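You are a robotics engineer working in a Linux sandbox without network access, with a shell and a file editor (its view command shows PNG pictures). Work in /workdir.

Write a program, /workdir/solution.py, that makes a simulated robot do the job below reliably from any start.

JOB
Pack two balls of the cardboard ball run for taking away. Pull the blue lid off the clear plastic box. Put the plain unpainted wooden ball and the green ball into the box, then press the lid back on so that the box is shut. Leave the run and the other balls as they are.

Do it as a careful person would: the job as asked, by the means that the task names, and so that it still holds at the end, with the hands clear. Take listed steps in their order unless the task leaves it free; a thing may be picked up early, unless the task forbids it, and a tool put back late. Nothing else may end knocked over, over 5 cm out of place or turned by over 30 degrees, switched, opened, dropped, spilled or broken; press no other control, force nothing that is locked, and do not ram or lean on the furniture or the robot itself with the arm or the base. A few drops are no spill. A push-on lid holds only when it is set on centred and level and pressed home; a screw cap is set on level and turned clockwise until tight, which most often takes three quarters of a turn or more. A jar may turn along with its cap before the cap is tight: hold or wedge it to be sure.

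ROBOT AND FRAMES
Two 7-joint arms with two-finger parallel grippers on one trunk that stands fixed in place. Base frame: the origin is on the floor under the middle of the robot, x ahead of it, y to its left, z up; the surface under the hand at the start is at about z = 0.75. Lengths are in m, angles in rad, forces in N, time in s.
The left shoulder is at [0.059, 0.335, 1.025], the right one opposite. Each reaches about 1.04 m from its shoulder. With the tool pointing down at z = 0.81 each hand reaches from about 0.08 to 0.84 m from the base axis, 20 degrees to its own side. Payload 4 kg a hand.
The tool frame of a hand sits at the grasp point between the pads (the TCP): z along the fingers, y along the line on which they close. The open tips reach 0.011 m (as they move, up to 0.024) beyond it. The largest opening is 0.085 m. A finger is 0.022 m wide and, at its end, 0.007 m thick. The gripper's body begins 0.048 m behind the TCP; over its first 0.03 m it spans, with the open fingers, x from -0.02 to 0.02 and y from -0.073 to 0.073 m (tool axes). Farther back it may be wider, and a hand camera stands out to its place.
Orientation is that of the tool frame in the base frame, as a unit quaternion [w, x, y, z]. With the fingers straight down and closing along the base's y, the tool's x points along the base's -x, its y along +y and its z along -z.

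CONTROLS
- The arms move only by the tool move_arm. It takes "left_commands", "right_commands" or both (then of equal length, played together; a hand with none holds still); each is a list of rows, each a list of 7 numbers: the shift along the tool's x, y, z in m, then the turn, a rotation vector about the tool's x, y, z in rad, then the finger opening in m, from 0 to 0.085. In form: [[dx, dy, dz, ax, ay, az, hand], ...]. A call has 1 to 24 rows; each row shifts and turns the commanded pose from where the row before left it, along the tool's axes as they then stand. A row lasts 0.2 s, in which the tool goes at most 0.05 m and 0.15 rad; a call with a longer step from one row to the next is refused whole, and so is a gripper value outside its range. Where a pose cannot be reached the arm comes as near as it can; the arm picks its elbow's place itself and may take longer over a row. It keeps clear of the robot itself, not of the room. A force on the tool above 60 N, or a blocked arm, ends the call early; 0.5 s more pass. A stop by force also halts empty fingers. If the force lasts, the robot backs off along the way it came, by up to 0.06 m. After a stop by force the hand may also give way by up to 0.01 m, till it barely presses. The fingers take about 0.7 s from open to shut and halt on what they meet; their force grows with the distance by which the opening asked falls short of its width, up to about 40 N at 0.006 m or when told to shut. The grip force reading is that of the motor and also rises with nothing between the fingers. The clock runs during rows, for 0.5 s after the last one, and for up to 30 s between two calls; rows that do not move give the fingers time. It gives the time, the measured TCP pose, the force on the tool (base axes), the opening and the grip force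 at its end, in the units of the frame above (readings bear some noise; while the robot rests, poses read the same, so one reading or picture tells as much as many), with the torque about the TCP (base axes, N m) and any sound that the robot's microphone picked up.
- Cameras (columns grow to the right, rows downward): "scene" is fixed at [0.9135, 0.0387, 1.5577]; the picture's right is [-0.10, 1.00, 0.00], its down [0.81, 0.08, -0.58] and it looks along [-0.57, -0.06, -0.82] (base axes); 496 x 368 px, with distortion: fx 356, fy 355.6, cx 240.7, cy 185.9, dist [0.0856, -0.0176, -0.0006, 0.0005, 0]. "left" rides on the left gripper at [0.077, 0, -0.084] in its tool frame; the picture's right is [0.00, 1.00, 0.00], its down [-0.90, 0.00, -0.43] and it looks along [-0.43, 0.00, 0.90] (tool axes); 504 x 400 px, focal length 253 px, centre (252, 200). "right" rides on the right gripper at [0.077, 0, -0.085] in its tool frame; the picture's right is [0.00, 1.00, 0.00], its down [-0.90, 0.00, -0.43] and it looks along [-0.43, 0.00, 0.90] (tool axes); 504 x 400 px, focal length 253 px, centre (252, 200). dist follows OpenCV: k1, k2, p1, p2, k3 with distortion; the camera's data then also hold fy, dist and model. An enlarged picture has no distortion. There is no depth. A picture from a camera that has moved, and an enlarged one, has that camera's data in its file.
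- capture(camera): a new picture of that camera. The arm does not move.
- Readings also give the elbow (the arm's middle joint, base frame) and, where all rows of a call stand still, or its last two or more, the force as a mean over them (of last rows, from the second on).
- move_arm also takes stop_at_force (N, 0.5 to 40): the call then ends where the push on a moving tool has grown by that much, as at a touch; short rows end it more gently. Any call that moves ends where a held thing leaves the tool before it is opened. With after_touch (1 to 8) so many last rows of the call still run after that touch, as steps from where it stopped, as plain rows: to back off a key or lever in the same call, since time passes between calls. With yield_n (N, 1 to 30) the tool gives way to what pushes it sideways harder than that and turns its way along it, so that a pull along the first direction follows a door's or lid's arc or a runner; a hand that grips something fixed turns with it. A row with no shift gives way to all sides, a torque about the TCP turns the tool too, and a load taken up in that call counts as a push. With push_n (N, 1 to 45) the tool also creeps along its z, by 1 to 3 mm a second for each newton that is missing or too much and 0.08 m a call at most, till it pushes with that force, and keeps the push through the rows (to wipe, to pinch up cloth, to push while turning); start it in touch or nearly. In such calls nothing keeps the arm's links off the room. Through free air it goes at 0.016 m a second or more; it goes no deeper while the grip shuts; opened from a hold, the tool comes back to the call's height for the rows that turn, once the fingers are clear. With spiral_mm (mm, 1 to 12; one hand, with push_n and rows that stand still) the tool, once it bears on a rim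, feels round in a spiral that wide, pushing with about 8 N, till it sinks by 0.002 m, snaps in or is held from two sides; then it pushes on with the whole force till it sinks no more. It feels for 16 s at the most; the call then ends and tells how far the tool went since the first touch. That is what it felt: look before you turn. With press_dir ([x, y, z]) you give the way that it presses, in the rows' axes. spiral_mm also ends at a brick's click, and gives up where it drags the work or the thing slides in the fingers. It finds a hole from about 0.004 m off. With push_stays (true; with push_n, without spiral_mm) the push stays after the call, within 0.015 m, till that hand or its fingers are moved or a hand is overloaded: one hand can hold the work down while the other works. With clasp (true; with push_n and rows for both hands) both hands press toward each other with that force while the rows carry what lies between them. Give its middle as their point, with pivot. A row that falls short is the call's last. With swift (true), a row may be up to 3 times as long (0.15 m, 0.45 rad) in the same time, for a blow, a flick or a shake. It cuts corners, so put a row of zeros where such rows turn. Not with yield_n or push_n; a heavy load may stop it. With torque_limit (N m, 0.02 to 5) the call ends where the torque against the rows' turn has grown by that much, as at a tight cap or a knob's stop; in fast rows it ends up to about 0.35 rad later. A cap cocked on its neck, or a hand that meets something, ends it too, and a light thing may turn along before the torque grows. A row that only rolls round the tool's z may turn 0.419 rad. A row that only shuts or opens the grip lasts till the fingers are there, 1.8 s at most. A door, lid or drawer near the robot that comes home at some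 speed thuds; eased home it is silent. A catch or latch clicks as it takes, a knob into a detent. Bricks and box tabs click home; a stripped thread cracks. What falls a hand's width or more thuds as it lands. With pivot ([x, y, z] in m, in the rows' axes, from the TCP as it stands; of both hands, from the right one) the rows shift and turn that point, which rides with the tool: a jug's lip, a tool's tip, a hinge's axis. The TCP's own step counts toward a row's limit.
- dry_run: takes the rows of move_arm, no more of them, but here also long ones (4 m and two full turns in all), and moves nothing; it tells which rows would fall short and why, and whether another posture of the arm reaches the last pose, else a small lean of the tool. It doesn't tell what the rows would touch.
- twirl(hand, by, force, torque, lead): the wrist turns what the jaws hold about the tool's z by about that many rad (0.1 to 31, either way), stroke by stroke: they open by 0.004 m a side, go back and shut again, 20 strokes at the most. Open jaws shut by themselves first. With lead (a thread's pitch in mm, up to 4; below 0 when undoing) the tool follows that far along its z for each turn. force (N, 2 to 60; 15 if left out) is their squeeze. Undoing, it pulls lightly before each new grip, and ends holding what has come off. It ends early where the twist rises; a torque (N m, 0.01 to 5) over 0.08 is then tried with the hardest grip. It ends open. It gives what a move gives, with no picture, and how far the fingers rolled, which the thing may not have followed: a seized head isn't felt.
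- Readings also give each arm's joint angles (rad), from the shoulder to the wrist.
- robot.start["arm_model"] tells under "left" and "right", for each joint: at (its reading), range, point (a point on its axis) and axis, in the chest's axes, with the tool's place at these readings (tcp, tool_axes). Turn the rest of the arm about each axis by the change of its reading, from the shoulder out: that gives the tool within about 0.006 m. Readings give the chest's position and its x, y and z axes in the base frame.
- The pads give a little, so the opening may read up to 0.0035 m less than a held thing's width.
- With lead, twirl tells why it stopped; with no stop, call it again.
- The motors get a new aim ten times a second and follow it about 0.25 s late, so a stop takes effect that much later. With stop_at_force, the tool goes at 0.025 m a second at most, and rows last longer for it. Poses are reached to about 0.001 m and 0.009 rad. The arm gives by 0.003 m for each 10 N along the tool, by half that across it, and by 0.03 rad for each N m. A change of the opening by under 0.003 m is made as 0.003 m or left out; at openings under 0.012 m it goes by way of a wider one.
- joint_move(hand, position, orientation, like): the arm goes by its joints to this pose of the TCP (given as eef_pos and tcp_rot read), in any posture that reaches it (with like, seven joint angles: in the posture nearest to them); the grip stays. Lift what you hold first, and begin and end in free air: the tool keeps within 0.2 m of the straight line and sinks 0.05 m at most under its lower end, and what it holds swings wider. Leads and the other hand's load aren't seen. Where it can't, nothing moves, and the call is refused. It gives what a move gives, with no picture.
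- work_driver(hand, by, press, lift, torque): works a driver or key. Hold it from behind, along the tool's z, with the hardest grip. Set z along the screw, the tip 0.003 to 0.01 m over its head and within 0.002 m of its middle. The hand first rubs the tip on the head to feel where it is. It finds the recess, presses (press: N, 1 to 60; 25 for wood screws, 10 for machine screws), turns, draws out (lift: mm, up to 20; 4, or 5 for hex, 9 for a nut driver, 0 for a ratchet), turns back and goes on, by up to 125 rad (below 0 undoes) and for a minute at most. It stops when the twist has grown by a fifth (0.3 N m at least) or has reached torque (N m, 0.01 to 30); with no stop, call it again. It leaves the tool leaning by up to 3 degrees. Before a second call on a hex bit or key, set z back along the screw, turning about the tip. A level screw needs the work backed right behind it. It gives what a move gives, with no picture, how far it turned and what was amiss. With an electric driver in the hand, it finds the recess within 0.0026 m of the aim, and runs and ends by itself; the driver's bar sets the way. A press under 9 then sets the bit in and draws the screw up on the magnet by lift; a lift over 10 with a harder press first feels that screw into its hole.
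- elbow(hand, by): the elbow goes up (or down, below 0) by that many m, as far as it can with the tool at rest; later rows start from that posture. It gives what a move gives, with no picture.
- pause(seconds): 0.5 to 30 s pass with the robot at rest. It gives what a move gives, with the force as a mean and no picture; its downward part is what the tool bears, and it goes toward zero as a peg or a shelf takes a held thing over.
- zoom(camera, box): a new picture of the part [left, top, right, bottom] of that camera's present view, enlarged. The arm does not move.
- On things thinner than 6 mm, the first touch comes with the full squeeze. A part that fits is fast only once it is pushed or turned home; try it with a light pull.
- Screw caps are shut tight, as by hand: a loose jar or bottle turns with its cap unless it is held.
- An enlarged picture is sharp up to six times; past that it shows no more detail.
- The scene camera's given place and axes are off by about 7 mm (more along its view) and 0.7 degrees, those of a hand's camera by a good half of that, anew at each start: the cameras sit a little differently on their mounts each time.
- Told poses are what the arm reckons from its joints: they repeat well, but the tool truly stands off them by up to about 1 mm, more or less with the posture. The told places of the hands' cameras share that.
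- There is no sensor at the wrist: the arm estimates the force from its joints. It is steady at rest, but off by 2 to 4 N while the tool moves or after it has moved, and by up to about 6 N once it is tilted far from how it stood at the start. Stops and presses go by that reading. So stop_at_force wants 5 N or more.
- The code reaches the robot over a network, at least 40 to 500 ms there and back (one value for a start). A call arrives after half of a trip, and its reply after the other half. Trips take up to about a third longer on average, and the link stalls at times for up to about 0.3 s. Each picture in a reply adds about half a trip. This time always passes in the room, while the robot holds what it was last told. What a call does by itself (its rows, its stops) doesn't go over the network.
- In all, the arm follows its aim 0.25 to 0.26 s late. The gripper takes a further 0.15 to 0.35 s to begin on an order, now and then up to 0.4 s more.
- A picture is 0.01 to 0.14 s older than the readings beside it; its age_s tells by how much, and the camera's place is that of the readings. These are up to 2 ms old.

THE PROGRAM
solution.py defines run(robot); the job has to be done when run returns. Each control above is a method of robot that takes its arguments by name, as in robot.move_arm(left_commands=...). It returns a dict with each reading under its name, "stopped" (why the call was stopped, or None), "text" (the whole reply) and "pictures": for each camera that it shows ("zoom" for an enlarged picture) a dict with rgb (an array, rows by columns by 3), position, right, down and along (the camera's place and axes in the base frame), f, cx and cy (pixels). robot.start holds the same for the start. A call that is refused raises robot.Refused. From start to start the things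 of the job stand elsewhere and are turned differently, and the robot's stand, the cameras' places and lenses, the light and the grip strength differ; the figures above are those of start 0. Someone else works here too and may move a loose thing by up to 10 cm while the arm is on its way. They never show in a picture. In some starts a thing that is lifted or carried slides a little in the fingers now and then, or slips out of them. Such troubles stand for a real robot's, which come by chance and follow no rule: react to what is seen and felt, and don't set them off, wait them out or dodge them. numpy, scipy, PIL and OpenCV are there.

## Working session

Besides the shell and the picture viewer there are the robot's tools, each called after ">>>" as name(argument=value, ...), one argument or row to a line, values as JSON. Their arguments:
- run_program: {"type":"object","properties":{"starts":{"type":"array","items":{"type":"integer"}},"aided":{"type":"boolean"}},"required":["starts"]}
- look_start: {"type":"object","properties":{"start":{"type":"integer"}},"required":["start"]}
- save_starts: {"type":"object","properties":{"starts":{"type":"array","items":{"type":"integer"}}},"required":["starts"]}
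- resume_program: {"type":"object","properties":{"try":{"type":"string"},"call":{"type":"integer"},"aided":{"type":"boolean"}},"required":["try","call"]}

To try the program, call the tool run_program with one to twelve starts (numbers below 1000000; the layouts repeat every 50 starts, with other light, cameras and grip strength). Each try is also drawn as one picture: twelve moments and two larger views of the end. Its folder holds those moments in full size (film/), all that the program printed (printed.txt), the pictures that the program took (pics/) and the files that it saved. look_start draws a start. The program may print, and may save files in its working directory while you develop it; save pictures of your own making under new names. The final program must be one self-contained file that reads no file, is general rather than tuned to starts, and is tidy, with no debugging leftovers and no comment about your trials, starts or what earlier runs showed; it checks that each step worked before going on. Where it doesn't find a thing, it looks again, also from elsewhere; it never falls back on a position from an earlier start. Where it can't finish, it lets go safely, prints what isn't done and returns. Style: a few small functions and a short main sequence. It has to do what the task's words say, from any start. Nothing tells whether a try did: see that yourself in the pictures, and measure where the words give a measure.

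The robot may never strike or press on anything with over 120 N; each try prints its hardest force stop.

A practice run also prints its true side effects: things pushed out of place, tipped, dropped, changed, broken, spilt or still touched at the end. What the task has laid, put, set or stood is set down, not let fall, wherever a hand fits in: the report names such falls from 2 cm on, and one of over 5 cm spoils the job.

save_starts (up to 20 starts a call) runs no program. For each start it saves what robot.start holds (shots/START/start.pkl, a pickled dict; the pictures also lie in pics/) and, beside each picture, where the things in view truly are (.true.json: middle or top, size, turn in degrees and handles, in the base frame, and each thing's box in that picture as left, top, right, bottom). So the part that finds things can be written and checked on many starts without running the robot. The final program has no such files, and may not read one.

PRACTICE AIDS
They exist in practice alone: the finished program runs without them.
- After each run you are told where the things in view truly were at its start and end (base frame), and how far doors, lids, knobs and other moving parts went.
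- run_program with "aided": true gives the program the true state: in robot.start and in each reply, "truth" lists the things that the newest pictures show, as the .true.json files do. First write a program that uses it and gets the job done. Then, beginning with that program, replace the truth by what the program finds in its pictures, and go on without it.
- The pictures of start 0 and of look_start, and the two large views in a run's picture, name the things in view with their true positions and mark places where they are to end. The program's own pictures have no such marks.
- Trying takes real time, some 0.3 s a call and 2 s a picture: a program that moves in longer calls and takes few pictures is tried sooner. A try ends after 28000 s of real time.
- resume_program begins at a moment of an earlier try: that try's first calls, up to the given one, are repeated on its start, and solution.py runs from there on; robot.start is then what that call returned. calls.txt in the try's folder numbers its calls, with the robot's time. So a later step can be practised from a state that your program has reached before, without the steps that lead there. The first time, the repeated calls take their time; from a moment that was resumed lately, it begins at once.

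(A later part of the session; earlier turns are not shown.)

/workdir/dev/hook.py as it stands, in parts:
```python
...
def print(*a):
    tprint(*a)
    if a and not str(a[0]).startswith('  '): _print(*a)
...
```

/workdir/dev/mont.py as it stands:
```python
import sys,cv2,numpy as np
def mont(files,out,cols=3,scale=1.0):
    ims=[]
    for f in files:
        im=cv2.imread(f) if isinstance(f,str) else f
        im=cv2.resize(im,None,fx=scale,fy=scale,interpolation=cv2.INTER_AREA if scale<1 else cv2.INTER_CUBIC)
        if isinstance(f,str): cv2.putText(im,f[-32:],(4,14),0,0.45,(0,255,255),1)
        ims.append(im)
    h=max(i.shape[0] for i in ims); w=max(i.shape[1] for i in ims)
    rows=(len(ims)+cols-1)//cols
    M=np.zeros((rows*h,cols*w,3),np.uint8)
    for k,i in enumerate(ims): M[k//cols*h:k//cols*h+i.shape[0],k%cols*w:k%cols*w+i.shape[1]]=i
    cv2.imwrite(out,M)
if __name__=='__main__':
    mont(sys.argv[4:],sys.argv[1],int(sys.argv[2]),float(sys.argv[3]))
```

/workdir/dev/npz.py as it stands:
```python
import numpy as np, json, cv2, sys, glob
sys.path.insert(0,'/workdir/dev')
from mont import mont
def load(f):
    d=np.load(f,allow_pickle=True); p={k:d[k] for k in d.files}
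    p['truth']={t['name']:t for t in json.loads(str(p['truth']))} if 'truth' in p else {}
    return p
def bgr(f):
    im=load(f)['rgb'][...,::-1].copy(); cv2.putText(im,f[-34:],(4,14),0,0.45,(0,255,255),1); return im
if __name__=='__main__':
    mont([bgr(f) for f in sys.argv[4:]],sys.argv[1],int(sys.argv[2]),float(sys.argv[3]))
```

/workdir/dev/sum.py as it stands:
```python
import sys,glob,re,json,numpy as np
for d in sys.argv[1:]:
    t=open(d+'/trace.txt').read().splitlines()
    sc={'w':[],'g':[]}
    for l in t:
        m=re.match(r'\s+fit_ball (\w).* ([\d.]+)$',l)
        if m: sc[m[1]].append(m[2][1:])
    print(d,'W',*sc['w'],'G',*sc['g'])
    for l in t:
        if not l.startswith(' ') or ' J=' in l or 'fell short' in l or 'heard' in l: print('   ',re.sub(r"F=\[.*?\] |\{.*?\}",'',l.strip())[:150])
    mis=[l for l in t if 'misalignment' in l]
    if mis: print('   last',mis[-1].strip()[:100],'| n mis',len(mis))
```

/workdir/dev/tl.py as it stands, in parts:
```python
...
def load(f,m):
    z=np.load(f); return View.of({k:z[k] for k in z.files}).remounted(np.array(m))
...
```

>>> run_program(
  starts=[15,20,0,18],
  aided=false,
)

```text
start 15: the program ran to its end; ended at 258 s after 149 calls; force stops 0; side effects: none; picture: runs/028_start15/film.png
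truly, at the start (base frame, m): stock box middle [0.5, -0.1, 0.78], turned -90.0 degrees; wooden ball middle [0.774, 0.008, 0.778], turned -90.0 degrees; green ball middle [0.582, -0.061, 0.759], turned 86.0 degrees; lid middle [0.5, -0.1, 0.809], turned -90.0 degrees; craft stick middle [0.545, -0.5, 0.751], turned -78.0 degrees; left arrow key middle [0.711, 0.253, 0.854], slid to -0.0 (shut 0.0, open 0.002); space key middle [0.675, 0.305, 0.854], slid to -0.0 (shut 0.0, open 0.002); up arrow key middle [0.723, 0.236, 0.854], slid to -0.0 (shut 0.0, open 0.002); down arrow key middle [0.734, 0.219, 0.854], slid to -0.0 (shut 0.0, open 0.002); right arrow key middle [0.746, 0.202, 0.854], slid to -0.0 (shut 0.0, open 0.002); alt key middle [0.639, 0.356, 0.854], slid to -0.0 (shut 0.0, open 0.002); carrying handle middle [0.677, 0.242, 0.793], turned to 0.0 degrees (shut 0.0, open 90.0); comma key middle [0.721, 0.278, 0.854], slid to -0.0 (shut 0.0, open 0.002); M key middle [0.711, 0.292, 0.854], slid to -0.0 (shut 0.0, open 0.002); full stop key middle [0.73, 0.265, 0.854], slid to -0.0 (shut 0.0, open 0.002); N key middle [0.702, 0.306, 0.854], slid to -0.0 (shut 0.0, open 0.002)
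truly, at the end (base frame, m): stock box middle [0.5, -0.099, 0.78], turned -90.0 degrees; wooden ball middle [0.502, -0.071, 0.763], turned -95.0 degrees; green ball middle [0.499, -0.11, 0.763], turned 113.0 degrees; lid middle [0.5, -0.099, 0.809], turned -90.0 degrees; craft stick middle [0.545, -0.5, 0.751], turned -78.0 degrees; cardboard ball run middle [0.858, -0.22, 0.855], turned -90.0 degrees; blue ball middle [0.608, -0.595, 0.769], turned 90.0 degrees; right arrow key middle [0.746, 0.202, 0.854], slid to -0.0 (shut 0.0, open 0.002); ball dish middle [0.595, -0.6, 0.768], turned -90.0 degrees; yellow ball middle [0.582, -0.605, 0.769], turned -90.0 degrees; down arrow key middle [0.734, 0.219, 0.854], slid to -0.0 (shut 0.0, open 0.002); red ball middle [0.6, -0.613, 0.769], turned 90.0 degrees; up arrow key middle [0.723, 0.236, 0.854], slid to -0.0 (shut 0.0, open 0.002); left arrow key middle [0.711, 0.253, 0.854], slid to -0.0 (shut 0.0, open 0.002); carrying handle middle [0.677, 0.242, 0.793], turned to 0.0 degrees (shut 0.0, open 90.0); right shift key middle [0.758, 0.225, 0.854], slid to -0.0 (shut 0.0, open 0.002)
truly, parts that move: left arrow key slides from 0 (shut) to 2 (open) mm: -0 at the start, -0 to -0 on the way, -0 at the end; space key slides from 0 (shut) to 2 (open) mm: -0 at the start, -0 to -0 on the way, -0 at the end; up arrow key slides from 0 (shut) to 2 (open) mm: -0 at the start, -0 to -0 on the way, -0 at the end; down arrow key slides from 0 (shut) to 2 (open) mm: -0 at the start, -0 to -0 on the way, -0 at the end; right arrow key slides from 0 (shut) to 2 (open) mm: -0 at the start, -0 to -0 on the way, -0 at the end; alt key slides from 0 (shut) to 2 (open) mm: -0 at the start, -0 to -0 on the way, -0 at the end; carrying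 handle turns from 0 (shut) to 90 (open) degrees: 0 at the start, 0 to 0 on the way, 0 at the end; comma key slides from 0 (shut) to 2 (open) mm: -0 at the start, -0 to -0 on the way, -0 at the end
shut_box: the left hand lost what it held
Both balls are in the box and it is shut.

start 20: the program ran to its end; ended at 273 s after 153 calls; force stops 0; side effects: none; picture: runs/028_start20/film.png
truly, at the start (base frame, m): stock box middle [0.45, -0.05, 0.78], turned -90.0 degrees; wooden ball middle [0.724, 0.057, 0.778], turned -90.0 degrees; green ball middle [0.568, 0.048, 0.759], turned 89.0 degrees; lid middle [0.45, -0.05, 0.809], turned -90.0 degrees; craft stick middle [0.495, -0.45, 0.751], turned -78.0 degrees; space key middle [0.625, 0.354, 0.854], slid to -0.0 (shut 0.0, open 0.002); left arrow key middle [0.661, 0.303, 0.854], slid to -0.0 (shut 0.0, open 0.002); up arrow key middle [0.673, 0.286, 0.854], slid to -0.0 (shut 0.0, open 0.002); alt key middle [0.589, 0.406, 0.854], slid to -0.0 (shut 0.0, open 0.002); down arrow key middle [0.685, 0.269, 0.854], slid to -0.0 (shut 0.0, open 0.002); fn key middle [0.577, 0.423, 0.854], slid to -0.0 (shut 0.0, open 0.002); M key middle [0.661, 0.342, 0.854], slid to -0.0 (shut 0.0, open 0.002); right arrow key middle [0.696, 0.252, 0.854], slid to -0.0 (shut 0.0, open 0.002); ctrl key middle [0.565, 0.44, 0.854], slid to -0.0 (shut 0.0, open 0.002); comma key middle [0.671, 0.328, 0.854], slid to -0.0 (shut 0.0, open 0.002); full stop key middle [0.68, 0.315, 0.854], slid to -0.0 (shut 0.0, open 0.002)
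truly, at the end (base frame, m): stock box middle [0.45, -0.05, 0.78], turned -90.0 degrees; wooden ball middle [0.452, -0.022, 0.763], turned -83.0 degrees; green ball middle [0.451, -0.061, 0.763], turned 108.0 degrees; lid middle [0.45, -0.05, 0.809], turned -90.0 degrees; craft stick middle [0.495, -0.45, 0.751], turned -78.0 degrees; cardboard ball run middle [0.807, -0.17, 0.855], turned -90.0 degrees; blue ball middle [0.558, -0.545, 0.769], turned 90.0 degrees; ball dish middle [0.545, -0.55, 0.768], turned -90.0 degrees; yellow ball middle [0.532, -0.556, 0.769], turned -90.0 degrees; red ball middle [0.55, -0.563, 0.769], turned 90.0 degrees; carrying handle middle [0.627, 0.292, 0.793], turned to 0.0 degrees (shut 0.0, open 90.0); right shift key middle [0.708, 0.275, 0.854], slid to -0.0 (shut 0.0, open 0.002)
truly, parts that move: space key slides from 0 (shut) to 2 (open) mm: -0 at the start, -0 to -0 on the way, -0 at the end; left arrow key slides from 0 (shut) to 2 (open) mm: -0 at the start, -0 to -0 on the way, -0 at the end; up arrow key slides from 0 (shut) to 2 (open) mm: -0 at the start, -0 to -0 on the way, -0 at the end; alt key slides from 0 (shut) to 2 (open) mm: -0 at the start, -0 to -0 on the way, -0 at the end; down arrow key slides from 0 (shut) to 2 (open) mm: -0 at the start, -0 to -0 on the way, -0 at the end; fn key slides from 0 (shut) to 2 (open) mm: -0 at the start, -0 to -0 on the way, -0 at the end; M key slides from 0 (shut) to 2 (open) mm: -0 at the start, -0 to -0 on the way, -0 at the end; right arrow key slides from 0 (shut) to 2 (open) mm: -0 at the start, -0 to -0 on the way, -0 at the end
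take_lid_off: the left hand lost what it held
Both balls are in the box and it is shut.

start 0: the program ran to its end; ended at 332 s after 249 calls; force stops 0; side effects: none; picture: runs/028_start0/film.png
truly, at the start (base frame, m): stock box middle [0.45, -0.1, 0.78], turned -90.0 degrees; wooden ball middle [0.724, 0.007, 0.778], turned -90.0 degrees; green ball middle [0.465, 0.065, 0.759], turned -75.0 degrees; lid middle [0.45, -0.1, 0.809], turned -90.0 degrees; space key middle [0.625, 0.304, 0.854], slid to -0.0 (shut 0.0, open 0.002); left arrow key middle [0.661, 0.253, 0.854], slid to -0.0 (shut 0.0, open 0.002); alt key middle [0.589, 0.356, 0.854], slid to -0.0 (shut 0.0, open 0.002); up arrow key middle [0.673, 0.236, 0.854], slid to -0.0 (shut 0.0, open 0.002); fn key middle [0.577, 0.373, 0.854], slid to -0.0 (shut 0.0, open 0.002); down arrow key middle [0.685, 0.219, 0.854], slid to -0.0 (shut 0.0, open 0.002); N key middle [0.652, 0.306, 0.854], slid to -0.0 (shut 0.0, open 0.002); B key middle [0.642, 0.319, 0.854], slid to -0.0 (shut 0.0, open 0.002); M key middle [0.661, 0.292, 0.854], slid to -0.0 (shut 0.0, open 0.002); V key middle [0.633, 0.333, 0.854], slid to -0.0 (shut 0.0, open 0.002); ctrl key middle [0.565, 0.39, 0.854], slid to -0.0 (shut 0.0, open 0.002); comma key middle [0.671, 0.278, 0.854], slid to -0.0 (shut 0.0, open 0.002)
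truly, at the end (base frame, m): stock box middle [0.451, -0.099, 0.78], turned -90.0 degrees; wooden ball middle [0.453, -0.072, 0.763], turned -85.0 degrees; green ball middle [0.451, -0.111, 0.763], turned -51.0 degrees; lid middle [0.451, -0.099, 0.809], turned -90.0 degrees; craft stick middle [0.495, -0.5, 0.751], turned -78.0 degrees; cardboard ball run middle [0.807, -0.22, 0.855], turned -90.0 degrees; blue ball middle [0.558, -0.595, 0.769], turned 90.0 degrees; ball dish middle [0.545, -0.6, 0.768], turned -90.0 degrees; yellow ball middle [0.532, -0.606, 0.769], turned -90.0 degrees; right arrow key middle [0.696, 0.202, 0.854], slid to -0.0 (shut 0.0, open 0.002); down arrow key middle [0.685, 0.219, 0.854], slid to -0.0 (shut 0.0, open 0.002); red ball middle [0.55, -0.613, 0.769], turned 90.0 degrees; up arrow key middle [0.673, 0.236, 0.854], slid to -0.0 (shut 0.0, open 0.002); left arrow key middle [0.661, 0.253, 0.854], slid to -0.0 (shut 0.0, open 0.002); carrying handle middle [0.627, 0.242, 0.793], turned to 0.0 degrees (shut 0.0, open 90.0); right shift key middle [0.708, 0.225, 0.854], slid to -0.0 (shut 0.0, open 0.002)
truly, parts that move: space key slides from 0 (shut) to 2 (open) mm: -0 at the start, -0 to -0 on the way, -0 at the end; left arrow key slides from 0 (shut) to 2 (open) mm: -0 at the start, -0 to -0 on the way, -0 at the end; alt key slides from 0 (shut) to 2 (open) mm: -0 at the start, -0 to -0 on the way, -0 at the end; up arrow key slides from 0 (shut) to 2 (open) mm: -0 at the start, -0 to -0 on the way, -0 at the end; fn key slides from 0 (shut) to 2 (open) mm: -0 at the start, -0 to -0 on the way, -0 at the end; down arrow key slides from 0 (shut) to 2 (open) mm: -0 at the start, -0 to -0 on the way, -0 at the end; N key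 slides from 0 (shut) to 2 (open) mm: -0 at the start, -0 to -0 on the way, -0 at the end; B key slides from 0 (shut) to 2 (open) mm: -0 at the start, -0 to -0 on the way, -0 at the end
shut_box: the left hand lost what it held
shut_box: the left hand lost what it held
shut_box: the left hand did not get hold of the lid's rim
shut_box: the left hand did not get hold of the lid's rim
shut_box: the left hand did not get hold of the lid's rim
shut_box: the lid does not sit level on the box
Both balls are in the box and it is shut.

start 18: the program ran to its end; ended at 196 s after 125 calls; force stops 0; side effects: none; picture: runs/028_start18/film.png
truly, at the start (base frame, m): stock box middle [0.45, -0.1, 0.78], turned -90.0 degrees; wooden ball middle [0.724, 0.007, 0.778], turned -90.0 degrees; green ball middle [0.618, -0.079, 0.759], turned -115.0 degrees; lid middle [0.45, -0.1, 0.809], turned -90.0 degrees; left arrow key middle [0.661, 0.253, 0.854], slid to -0.0 (shut 0.0, open 0.002); space key middle [0.625, 0.304, 0.854], slid to -0.0 (shut 0.0, open 0.002); up arrow key middle [0.673, 0.236, 0.854], slid to -0.0 (shut 0.0, open 0.002); down arrow key middle [0.685, 0.219, 0.854], slid to -0.0 (shut 0.0, open 0.002); right arrow key middle [0.696, 0.202, 0.854], slid to -0.0 (shut 0.0, open 0.002); alt key middle [0.589, 0.356, 0.854], slid to -0.0 (shut 0.0, open 0.002); M key middle [0.661, 0.292, 0.854], slid to -0.0 (shut 0.0, open 0.002); comma key middle [0.671, 0.278, 0.854], slid to -0.0 (shut 0.0, open 0.002); N key middle [0.652, 0.306, 0.854], slid to -0.0 (shut 0.0, open 0.002); full stop key middle [0.68, 0.265, 0.854], slid to -0.0 (shut 0.0, open 0.002); B key middle [0.642, 0.319, 0.854], slid to -0.0 (shut 0.0, open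 0.002); fn key middle [0.577, 0.373, 0.854], slid to -0.0 (shut 0.0, open 0.002)
truly, at the end (base frame, m): stock box middle [0.45, -0.099, 0.78], turned -90.0 degrees; wooden ball middle [0.45, -0.073, 0.763], turned -86.0 degrees; green ball middle [0.449, -0.111, 0.763], turned -89.0 degrees; lid middle [0.45, -0.099, 0.809], turned -90.0 degrees; craft stick middle [0.495, -0.5, 0.751], turned -78.0 degrees; cardboard ball run middle [0.807, -0.22, 0.855], turned -90.0 degrees; blue ball middle [0.558, -0.595, 0.769], turned 90.0 degrees; ball dish middle [0.545, -0.6, 0.768], turned -90.0 degrees; yellow ball middle [0.532, -0.606, 0.769], turned -90.0 degrees; right arrow key middle [0.696, 0.202, 0.854], slid to -0.0 (shut 0.0, open 0.002); down arrow key middle [0.685, 0.219, 0.854], slid to -0.0 (shut 0.0, open 0.002); red ball middle [0.55, -0.613, 0.769], turned 90.0 degrees; up arrow key middle [0.673, 0.236, 0.854], slid to -0.0 (shut 0.0, open 0.002); left arrow key middle [0.661, 0.253, 0.854], slid to -0.0 (shut 0.0, open 0.002); carrying handle middle [0.627, 0.242, 0.793], turned to 0.0 degrees (shut 0.0, open 90.0); right shift key middle [0.708, 0.225, 0.854], slid to -0.0 (shut 0.0, open 0.002)
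truly, parts that move: left arrow key slides from 0 (shut) to 2 (open) mm: -0 at the start, -0 to -0 on the way, -0 at the end; space key slides from 0 (shut) to 2 (open) mm: -0 at the start, -0 to -0 on the way, -0 at the end; up arrow key slides from 0 (shut) to 2 (open) mm: -0 at the start, -0 to -0 on the way, -0 at the end; down arrow key slides from 0 (shut) to 2 (open) mm: -0 at the start, -0 to -0 on the way, -0 at the end; right arrow key slides from 0 (shut) to 2 (open) mm: -0 at the start, -0 to -0 on the way, -0 at the end; alt key slides from 0 (shut) to 2 (open) mm: -0 at the start, -0 to -0 on the way, -0 at the end; M key slides from 0 (shut) to 2 (open) mm: -0 at the start, -0 to -0 on the way, -0 at the end; comma key slides from 0 (shut) to 2 (open) mm: -0 at the start, -0 to -0 on the way, -0 at the end
Both balls are in the box and it is shut.
```

```bash
cd /workdir; python3 dev/sum.py runs/028_* | grep -v "#[12] t="; grep -B3 "lost what" runs/028_start{15,20}/trace.txt | cut -c18-150;  sed -n '/pack_ball DONE/,$p' runs/028_start0/trace.txt | sed -n '/shut_box: the left hand lost/,$p' | grep -v "PIC\|misal" | awk '{k=substr($0,1,14); if (k=="    fit_lid [ ") {last=$0} else {if (last) print last; last=""; print}}' | cut -c1-110 | grep -v " 0\.9[0-9]*\] F" | head -70
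```

```text
runs/028_start0 W .82 .91 .91 G .97 .97 .96
    #34 t=52.0 l [0.4073, -0.0961, 0.8763] w=0.0120   ['heard: pop']
    shut_box: the left hand lost what it held
    shut_box: the left hand lost what it held
    shut_box: the left hand did not get hold of the lid's rim
    shut_box: the left hand did not get hold of the lid's rim
    shut_box: the left hand did not get hold of the lid's rim
    shut_box: the lid does not sit level on the box
    #241 t=321.6 l [0.4514, -0.0969, 0.8371] w=0.0000   ['heard: snap']
    Both balls are in the box and it is shut.
   last misalignment 0.0002 [ 0.1756  0.1791  0.0189  0.1088  0.0263 -2.9015] | n mis 17
runs/028_start15 W .34 .85 .88 .85 G .71 .97 .97 .96
    #33 t=62.3 l [0.4592, -0.0959, 0.8763] w=0.0122   ['heard: pop']
    shut_box: the left hand lost what it held
    #141 t=246.9 l [0.5005, -0.0968, 0.8376] w=0.0000   ['heard: snap']
    Both balls are in the box and it is shut.
   last misalignment 0.0003 [-0.0236  0.1382  0.0058  0.3809  0.1962  4.0993] | n mis 8
runs/028_start18 W .56 .85 .88 .87 G .97 .97 .96
    #34 t=54.7 l [0.4059, -0.0955, 0.8734] w=0.0119   ['heard: pop']
    #117 t=186.3 l [0.4497, -0.0975, 0.8363] w=0.0000   ['heard: snap']
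    Both balls are in the box and it is shut.
   last misalignment 0.0005 [ 0.5497  0.1258 -0.0981  0.1572 -0.093   1.1964] | n mis 7
runs/028_start20 W .81 .88 .88 .93 G .97 .97 .96
    #33 t=60.3 l [0.4061, -0.0477, 0.8732] w=0.0120   ['heard: pop']
    take_lid_off: the left hand lost what it held
    #145 t=261.3 l [0.4509, -0.0478, 0.8372] w=0.0000   ['heard: snap']
    Both balls are in the box and it is shut.
   last misalignment 0.0002 [-0.0091  0.2178  0.0494  0.0988 -0.2974 -2.3022] | n mis 8
trace.txt-  #103 t=179.9 l [0.3757, 0.019, 0.8726] F=[-1, 2, -1] w=0.0122 {'stop_at_force': 10}  
trace.txt-  #104 t=180.8 l [0.3773, 0.0195, 0.8766] F=[1, 0, -1] w=0.0122   
trace.txt-  #105 t=183.1 l [0.4975, 0.164, 0.8758] F=[0, 1, 0] w=0.0000  row 8 (left hand): the held thing left the tool; the command
trace.txt:shut_box: the left hand lost what it held

trace.txt-  #33 t=60.3 l [0.4061, -0.0477, 0.8732] F=[1, -1, -3] w=0.0120   ['heard: pop']
trace.txt-  #34 t=62.8 l [0.4089, 0.1437, 0.8762] F=[0, -1, -1] w=0.0120   
trace.txt-  #35 t=64.6 l [0.2973, 0.1348, 0.8757] F=[1, -1, 0] w=0.0000  row 5 (left hand): the held thing left the tool; the command
trace.txt:take_lid_off: the left hand lost what it held
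shut_box: the left hand lost what it held
  #101 t=150.7 l [0.3391, 0.1582, 0.8988] F=[0, 0, -1] w=0.0000   
    fit_lid [ 0.4331 -0.1012  0.8232  0.1319  0.0169  1.7327] 0.09
    fit_lid [0.3389 0.0781 0.7768 0.0054 0.0046 1.5716] 1.00
    fit_lid [0.3389 0.0781 0.7768 0.0055 0.0045 1.5716] 1.00
    fit_lid [0.3388 0.0779 0.7768 0.     0.     1.5723] 1.00
  #108 t=160.0 l [0.3386, 0.1566, 0.8091] F=[1, 1, -1] w=0.0280 {'stop_at_force': 10}  
  #109 t=161.9 l [0.339, 0.1569, 0.7966] F=[1, 0, 1] w=0.0280 {'stop_at_force': 6} row 6 (left hand): the forc
  #110 t=163.0 l [0.3391, 0.1566, 0.7971] F=[0, 0, 2] w=0.0120   
  #111 t=166.8 l [0.338, 0.1568, 0.8749] F=[1, 0, -2] w=0.0120 {'stop_at_force': 10}  
  #112 t=168.4 l [0.4507, 0.1691, 0.8753] F=[1, 1, -2] w=0.0120   
  #113 t=170.5 l [0.4517, -0.0118, 0.8773] F=[1, 1, 0] w=0.0000  row 8 (left hand): the held thing left the to
shut_box: the left hand lost what it held
    fit_lid [ 0.4549 -0.0735  0.8255  0.1176  0.1151  1.5849] 0.46
    fit_lid [ 0.4695 -0.0878  0.8039 -0.0543  0.1279  1.5661] 0.56
    fit_lid [ 0.4549 -0.0721  0.8252  0.1316  0.1193  1.5738] 0.97
    fit_lid [ 0.4551 -0.0724  0.8252  0.1316  0.1189  1.5753] 0.99
  #127 t=186.1 l [0.458, 0.0095, 0.8468] F=[-1, 1, 1] w=0.0280 {'stop_at_force': 10}  
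  #128 t=186.9 l [0.4598, 0.0092, 0.8476] F=[0, 2, 0] w=0.0280   
  #129 t=188.7 l [0.4575, 0.0082, 0.8339] F=[-1, 1, 2] w=0.0280 {'stop_at_force': 6}  
  #130 t=190.2 l [0.4572, 0.0081, 0.8332] F=[-1, 0, 0] w=0.0000   
shut_box: the left hand did not get hold of the lid's rim
    fit_lid [ 0.4511 -0.0598  0.8214 -0.0012  0.1043  1.5613] 0.64
    fit_lid [ 0.4648 -0.0862  0.7879 -0.6568  0.0926  1.5623] 0.58
    fit_lid [ 0.451  -0.0602  0.821   0.0078  0.1003  1.5505] 0.96
    fit_lid [ 0.4512 -0.0601  0.8213  0.0109  0.1032  1.5499] 0.97
  #144 t=205.8 l [0.4524, 0.0206, 0.8449] F=[0, 0, 0] w=0.0280 {'stop_at_force': 10}  
  #145 t=206.6 l [0.4541, 0.0228, 0.845] F=[0, 1, 0] w=0.0280   
  #146 t=207.3 l [0.4526, 0.0207, 0.8454] F=[-1, 0, 0] w=0.0280   
  #147 t=208.1 l [0.4534, 0.0219, 0.8442] F=[1, 0, 1] w=0.0280   
  #148 t=208.9 l [0.4538, 0.0209, 0.8454] F=[0, -1, 0] w=0.0280   
  #149 t=210.6 l [0.453, 0.0202, 0.8304] F=[-2, 2, 1] w=0.0280 {'stop_at_force': 6}  
  #150 t=212.0 l [0.453, 0.0203, 0.8304] F=[-2, 2, 0] w=0.0000   
shut_box: the left hand did not get hold of the lid's rim
  #151 t=213.6 l [0.4532, 0.0275, 0.8999] F=[0, 1, 0] w=0.0000   
    fit_lid [ 0.4506 -0.046   0.8204 -0.0037  0.1216  1.5699] 0.62
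    fit_lid [ 0.4653 -0.0763  0.7913 -0.4315  0.0785  1.5938] 0.54
    fit_lid [ 0.451  -0.0468  0.8204  0.0037  0.1161  1.5591] 0.98
    fit_lid [ 0.4509 -0.0471  0.8205  0.0155  0.1166  1.5595] 0.99
  #164 t=227.1 l [0.4524, 0.0343, 0.8425] F=[0, 0, 2] w=0.0280 {'stop_at_force': 10}  
  #165 t=228.7 l [0.4518, 0.033, 0.8283] F=[-1, 0, 1] w=0.0280 {'stop_at_force': 6}  
  #166 t=230.0 l [0.4518, 0.0331, 0.8283] F=[-1, 0, 1] w=0.0000  row 1 (left hand): the held thing left the to
shut_box: the left hand did not get hold of the lid's rim
  #167 t=231.5 l [0.4534, 0.0413, 0.8975] F=[-1, 1, 0] w=0.0000   
    fit_lid [ 0.4572 -0.0946  0.8267  0.028   0.0459  1.7845] 0.20
    fit_lid [ 0.4499 -0.0283  0.8161  0.0012  0.1788  1.5836] 0.65
    fit_lid [ 0.4499 -0.0272  0.8183  0.0159  0.1528  1.5915] 0.99
  #177 t=243.0 l [0.4495, 0.0563, 0.8381] F=[0, 0, 0] w=0.0280 {'stop_at_force': 10}  
  #178 t=243.7 l [0.4497, 0.0565, 0.8385] F=[0, 0, 0] w=0.0280   
  #179 t=244.5 l [0.4486, 0.055, 0.8373] F=[0, 0, 0] w=0.0280   
  #180 t=246.0 l [0.4485, 0.0531, 0.8228] F=[0, 1, 0] w=0.0280 {'stop_at_force': 6}  
  #181 t=247.4 l [0.4486, 0.0532, 0.8227] F=[0, 1, 0] w=0.0120   
  #182 t=249.6 l [0.4483, 0.0536, 0.8606] F=[0, 1, 0] w=0.0120 {'stop_at_force': 10}  
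  #183 t=250.7 l [0.4503, -0.011, 0.8716] F=[0, 2, -2] w=0.0120   
  #184 t=252.5 l [0.4508, -0.0099, 0.8601] F=[-1, 0, 0] w=0.0120 {'stop_at_force': 6}  
    fit_lid [ 0.4503 -0.0885  0.8455 -0.0133  0.0865  1.5862] 0.51
  #187 t=255.0 l [0.4525, -0.013, 0.8655] F=[-2, 2, -1] w=0.0120 {'stop_at_force': 6}  
    fit_lid [ 0.4512 -0.0899  0.8433  0.0058 -0.0032  1.5637] 0.61
  #190 t=257.2 l [0.4521, -0.0225, 0.8664] F=[0, 1, -2] w=0.0120 {'stop_at_force': 10}  
  #191 t=259.2 l [0.4512, -0.0234, 0.8537] F=[0, 2, 1] w=0.0120 {'stop_at_force': 6}  
    fit_lid [ 0.4508 -0.1003  0.8326  0.0067  0.004   1.5703] 0.66
  #194 t=262.3 l [0.4505, -0.0226, 0.8489] F=[0, 2, 1] w=0.0120 {'stop_at_force': 6} row 6 (left hand): the fo
  #195 t=263.5 l [0.4506, -0.0225, 0.8489] F=[1, 2, 0] w=0.0275   
    set_lid_on DONE None
    fit_lid [ 0.4477 -0.0996  0.8239 -0.1596  0.0003  1.5675] 0.70
shut_box: the lid does not sit level on the box
    fit_lid [ 0.4477 -0.0996  0.8239 -0.1594  0.      1.5671] 0.70
    fit_lid [ 0.4915 -0.0895  0.7897  0.4827 -0.0052  2.3098] 0.33
  #204 t=273.5 l [0.6315, 0.0007, 1.0093] F=[0, -1, -1] w=0.0848   
  #207 t=276.6 l [0.4805, 0.0508, 1.0109] F=[1, 1, 2] w=0.0848   
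```

```bash
cd /workdir; grep "hold_box DONE" runs/028_start0/trace.txt;  sed -n '/#191 /,/#199 /p' runs/028_start0/trace.txt | cut -c1-130; python3 - <<'E'
import numpy as np,glob
np.set_printoptions(suppress=True,precision=2,linewidth=190)
for d in ['runs/028_start0','runs/028_start18','runs/026_start7']:
    fs=sorted(glob.glob(d+'/data/*right_right.npz'))[4:]
    z0=np.load(fs[0])
    print(d)
    for f in fs[1:]:
        z=np.load(f); print(' ',f[-19:-16],(z['position']-z0['position'])*1000,np.cross(z0['along'],z['along'])*1000,np.cross(z0['right'],z['right'])*1000)
E
```

```text
    hold_box DONE [ 0.451  -0.0995  0.8178  0.0025  0.0017  1.5759]
  #191 t=259.2 l [0.4512, -0.0234, 0.8537] F=[0, 2, 1] w=0.0120 {'stop_at_force': 6}  
  #193 PIC right right
    fit_lid [ 0.4508 -0.1003  0.8326  0.0067  0.004   1.5703] 0.66
    misalignment 0.0007 [-0.2595 -0.746   0.8187  4.1755  2.2774 -5.5979]
  #194 t=262.3 l [0.4505, -0.0226, 0.8489] F=[0, 2, 1] w=0.0120 {'stop_at_force': 6} row 6 (left hand): the force on the tool chan
  #195 t=263.5 l [0.4506, -0.0225, 0.8489] F=[1, 2, 0] w=0.0275   
  #196 t=265.1 l [0.4523, -0.0285, 0.9189] F=[0, 1, 1] w=0.0275   
    set_lid_on DONE None
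  #198 PIC right right
    fit_lid [ 0.4477 -0.0996  0.8239 -0.1596  0.0003  1.5675] 0.70
    misalignment 0.0138 [  -3.3279   -0.0794    6.1407 -162.1487   -1.4298   -8.3695]
shut_box: the lid does not sit level on the box
  #200 PIC right right
    fit_lid [ 0.4477 -0.0996  0.8239 -0.1594  0.      1.5671] 0.70
    misalignment 0.0137 [  -3.3128   -0.0782    6.157  -161.8693   -1.729    -8.719 ]
  #201 t=269.3 l [0.3648, 0.0997, 0.906] F=[-1, 0, -1] w=0.0275   
  #203 PIC left left
    fit_lid [ 0.465  -0.0841  0.835   0.3987 -0.3375  2.4029] 0.31
    fit_lid [ 0.4915 -0.0895  0.7897  0.4827 -0.0052  2.3098] 0.33
  #204 t=273.5 l [0.6315, 0.0007, 1.0093] F=[0, -1, -1] w=0.0848   
  #206 PIC left left
  #207 t=276.6 l [0.4805, 0.0508, 1.0109] F=[1, 1, 2] w=0.0848   
  #209 PIC left left
    fit_lid [ 0.4461 -0.1008  0.8233 -0.1649 -0.0069  1.5549] 0.79
    fit_lid [ 0.4462 -0.1008  0.8233 -0.1646 -0.0069  1.5554] 0.78
  #210 t=280.2 l [0.4716, -0.0795, 0.9538] F=[-1, -1, -1] w=0.0848   
  #212 PIC left left
    fit_lid [ 0.4471 -0.0996  0.8244 -0.1482  0.0162  1.5506] 0.97
    fit_lid [ 0.4471 -0.0996  0.8244 -0.1482  0.0161  1.5506] 0.97
  #213 t=283.9 l [0.4442, -0.0215, 0.8992] F=[-1, -1, 1] w=0.0280   
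  #214 t=286.3 l [0.4436, -0.0201, 0.8536] F=[0, 2, 0] w=0.0280 {'stop_at_force': 10}  
  #215 t=287.0 l [0.4438, -0.0203, 0.8554] F=[-1, 0, 0] w=0.0280   
  #216 t=288.8 l [0.4457, -0.0213, 0.843] F=[-2, 1, 4] w=0.0285 {'stop_at_force': 6}  
  #217 t=290.1 l [0.4469, -0.0205, 0.8404] F=[1, 0, 3] w=0.0120   
  #218 t=292.2 l [0.4463, -0.021, 0.8711] F=[-1, 1, -1] w=0.0120 {'stop_at_force': 10}  
  #219 t=293.2 l [0.4511, -0.011, 0.8729] F=[0, -1, -2] w=0.0120   
  #220 t=295.0 l [0.4522, -0.0098, 0.8614] F=[0, 2, 2] w=0.0120 {'stop_at_force': 6}  
  #222 PIC right right
    fit_lid [ 0.4539 -0.0882  0.8396  0.1269  0.0089  1.5793] 0.61
    misalignment 0.0105 [  2.8184   1.3503  -4.1192 124.3982   7.1342   3.4541]
  #223 t=297.6 l [0.4468, -0.012, 0.865] F=[0, 1, -2] w=0.0120 {'stop_at_force': 6}  
  #225 PIC right right
    fit_lid [ 0.4514 -0.0906  0.8427  0.0072 -0.0033  1.5807] 0.59
    misalignment 0.0011 [ 0.3874 -1.0557 -1.0154  4.7233 -5.0388  4.8548]
  #226 t=299.7 l [0.4462, -0.0203, 0.8667] F=[0, 0, -1] w=0.0120 {'stop_at_force': 10}  
  #227 t=301.7 l [0.4474, -0.0206, 0.8538] F=[0, 0, 0] w=0.0120 {'stop_at_force': 6}  
  #229 PIC right right
    fit_lid [ 0.4521 -0.0994  0.8322  0.0057  0.0043  1.5752] 0.65
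    misalignment 0.0011 [ 1.0725  0.1347  0.3842  3.2184  2.569  -0.6388]
  #230 t=303.7 l [0.4464, -0.0212, 0.8538] F=[-1, 2, 0] w=0.0120 {'stop_at_force': 6}  
  #232 PIC right right
    fit_lid [ 0.4511 -0.0994  0.8313  0.0066 -0.0054  1.5753] 0.64
    misalignment 0.0006 [ 0.0362  0.1466 -0.443   4.0851 -7.1377 -0.5145]
  #233 t=306.6 l [0.4458, -0.0215, 0.849] F=[0, 1, 2] w=0.0120 {'stop_at_force': 6} row 6 (left hand): the force on the tool chang
  #234 t=307.7 l [0.4458, -0.0215, 0.849] F=[0, 1, 1] w=0.0275   
  #235 t=309.3 l [0.4363, -0.0218, 0.9186] F=[-1, 2, 1] w=0.0275   
    set_lid_on DONE None
  #237 PIC right right
    fit_lid [ 0.4515 -0.099   0.819   0.002   0.0018  1.5728] 0.72
    misalignment 0.0005 [ 0.5141  0.5417  1.1753 -0.5455  0.0832 -3.0911]
  #238 t=312.4 l [0.4516, -0.0963, 0.9007] F=[-1, 0, 0] w=0.0000   
  #239 t=315.4 l [0.4512, -0.0961, 0.8438] F=[1, 1, -1] w=0.0000 {'stop_at_force': 10}  
  #240 t=319.0 l [0.4509, -0.096, 0.839] F=[0, 0, 0] w=0.0000 {'stop_at_force': 5} row 15 (left hand): the force on the tool chang
  #241 t=321.6 l [0.4514, -0.0969, 0.8371] F=[-4, 7, 25] w=0.0000 {'push_n': 25}  ['heard: snap']
  #242 t=323.7 l [0.4512, -0.0963, 0.8827] F=[0, 1, -1] w=0.0000   
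  #243 t=324.4 l [0.451, -0.0977, 0.9001] F=[0, 0, 0] w=0.0000   
  #245 PIC right right
    fit_lid [ 0.4512 -0.0994  0.8178  0.0026  0.0018  1.573 ] 0.73
    misalignment 0.0002 [ 0.1756  0.1791  0.0189  0.1088  0.0263 -2.9015]
    shut_box DONE None
Both balls are in the box and it is shut.
  #246 t=326.8 r [0.4498, -0.1518, 0.7718] F=[-1, -1, -2] w=0.0853   
  #247 t=328.4 r [0.4496, -0.2182, 0.7958] F=[0, 0, -3] w=0.0853   
  #248 t=330.2 r [0.4497, -0.2178, 0.8997] F=[-1, 2, -3] w=0.0853   
  #249 t=332.0 l [0.452, -0.0985, 1.0102] F=[0, 1, 0] w=0.0000   
runs/028_start0
  092 [ 0.   0.1 -0.1] [ 0.35 -0.    0.  ] [ 0.   0.3 -0.3]
  103 [ 0.1  0.  -0.1] [ 0.42 -0.07 -0.07] [ 0.   0.4 -0.5]
  116 [ 0.   0.1 -0.1] [ 0.28 -0.07 -0.07] [ 0.   0.4 -0.4]
  133 [ 0.1  0.1 -0.2] [0.35 0.07 0.07] [ 0.   0.4 -0.3]
  153 [ 0.1  0.1 -0.2] [ 0.28 -0.    0.  ] [ 0.   0.5 -0.4]
  169 [ 0.1  0.1 -0.2] [ 0.21 -0.    0.  ] [ 0.   0.5 -0.4]
  186 [ 0.1  0.1 -0.2] [0.14 0.07 0.07] [ 0.   0.6 -0.3]
  189 [ 0.1  0.1 -0.2] [0.14 0.07 0.07] [ 0.   0.7 -0.4]
  193 [ 0.1  0.1 -0.2] [0.07 0.07 0.07] [ 0.   0.6 -0.4]
  198 [ 0.1  0.1 -0.2] [0. 0. 0.] [ 0.   0.5 -0.5]
  200 [ 0.1  0.1 -0.2] [ 0.14 -0.    0.  ] [ 0.   0.7 -0.7]
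  222 [ 0.1  0.2 -0.2] [-0.07  0.29  0.28] [-0.   0.5  0.1]
  225 [ 0.1  0.2 -0.2] [-0.28  0.21  0.21] [ 0.   0.7 -0.2]
  229 [ 0.1  0.2 -0.2] [-0.21  0.07  0.07] [ 0.   0.7 -0.5]
  232 [ 0.1  0.2 -0.2] [-0.21  0.07  0.07] [ 0.   0.6 -0.4]
  237 [ 0.2  0.2 -0.2] [-0.14  0.07  0.07] [ 0.   1.  -0.8]
  245 [ 0.1  0.3 -0.1] [-1.7   0.15  0.14] [ 0.   0.7 -0.4]
runs/028_start18
  091 [ 0.6  0.1 -0.2] [ 0.14 -0.07 -0.07] [-0.  -0.3  0.2]
  104 [ 0.6  0.1 -0.2] [ 0.14 -0.14 -0.14] [-0.  -0.3  0.2]
  108 [ 0.6  0.1 -0.2] [ 0.14 -0.14 -0.14] [-0.  -0.3  0.1]
  113 [ 0.6  0.1 -0.2] [ 0.35 -0.14 -0.14] [-0.  -0.3  0.2]
  121 [ 0.6  0.1 -0.2] [0.14 0.07 0.07] [-0.  -0.3  0.5]
runs/026_start7
  035 [ 0.1 -0.1  0. ] [ 0.42 -0.5  -0.49] [ 0.  0. -1.]
  048 [0.  0.1 0. ] [0.07 0.   0.  ] [-0.   0.1 -0.1]
  105 [ 0.   0.  -0.1] [ 0.14 -0.07 -0.07] [-0.   0.2 -0.4]
  120 [ 0.1  0.1 -0.1] [ 0.14 -0.07 -0.07] [-0.   0.3 -0.5]
  123 [ 0.1  0.  -0.1] [ 0.14 -0.07 -0.07] [-0.   0.3 -0.5]
  126 [ 0.1  0.  -0.1] [ 0.14 -0.07 -0.07] [-0.   0.3 -0.4]
  129 [ 0.1  0.  -0.1] [ 0.14 -0.07 -0.07] [-0.   0.3 -0.4]
  132 [ 0.1  0.  -0.1] [ 0.14 -0.21 -0.21] [-0.   0.3 -0.7]
  136 [ 0.1  0.  -0.1] [ 0.14 -0.21 -0.21] [-0.   0.3 -0.7]
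  144 [ 0.   0.1 -0.1] [0.   0.14 0.14] [-0.   0.3 -0.1]
```

```bash
cd /workdir; D=runs/028_start0/data; ls $D | tr '\n' ' ' | cut -c400-; python3 dev/npz.py view/a.png 3 1 $D/019_right_right.npz $D/193_right_right.npz $D/198_right_right.npz $D/116_right_right.npz $D/133_right_right.npz $D/203_left_left.npz
```

```text
om.npz 092_right_right.npz 095_left_left.npz 103_right_right.npz 106_left_left.npz 116_right_right.npz 119_left_left.npz 122_left_left.npz 125_left_left.npz 133_right_right.npz 136_left_left.npz 139_left_left.npz 142_left_left.npz 153_right_right.npz 156_left_left.npz 159_left_left.npz 162_left_left.npz 169_right_right.npz 172_left_left.npz 175_left_left.npz 186_right_right.npz 189_right_right.npz 193_right_right.npz 198_right_right.npz 200_right_right.npz 203_left_left.npz 206_left_left.npz 209_left_left.npz 212_left_left.npz 222_right_right.npz 225_right_right.npz 229_right_right.npz 232_right_right.npz 237_right_right.npz 245_right_right.npz 
```

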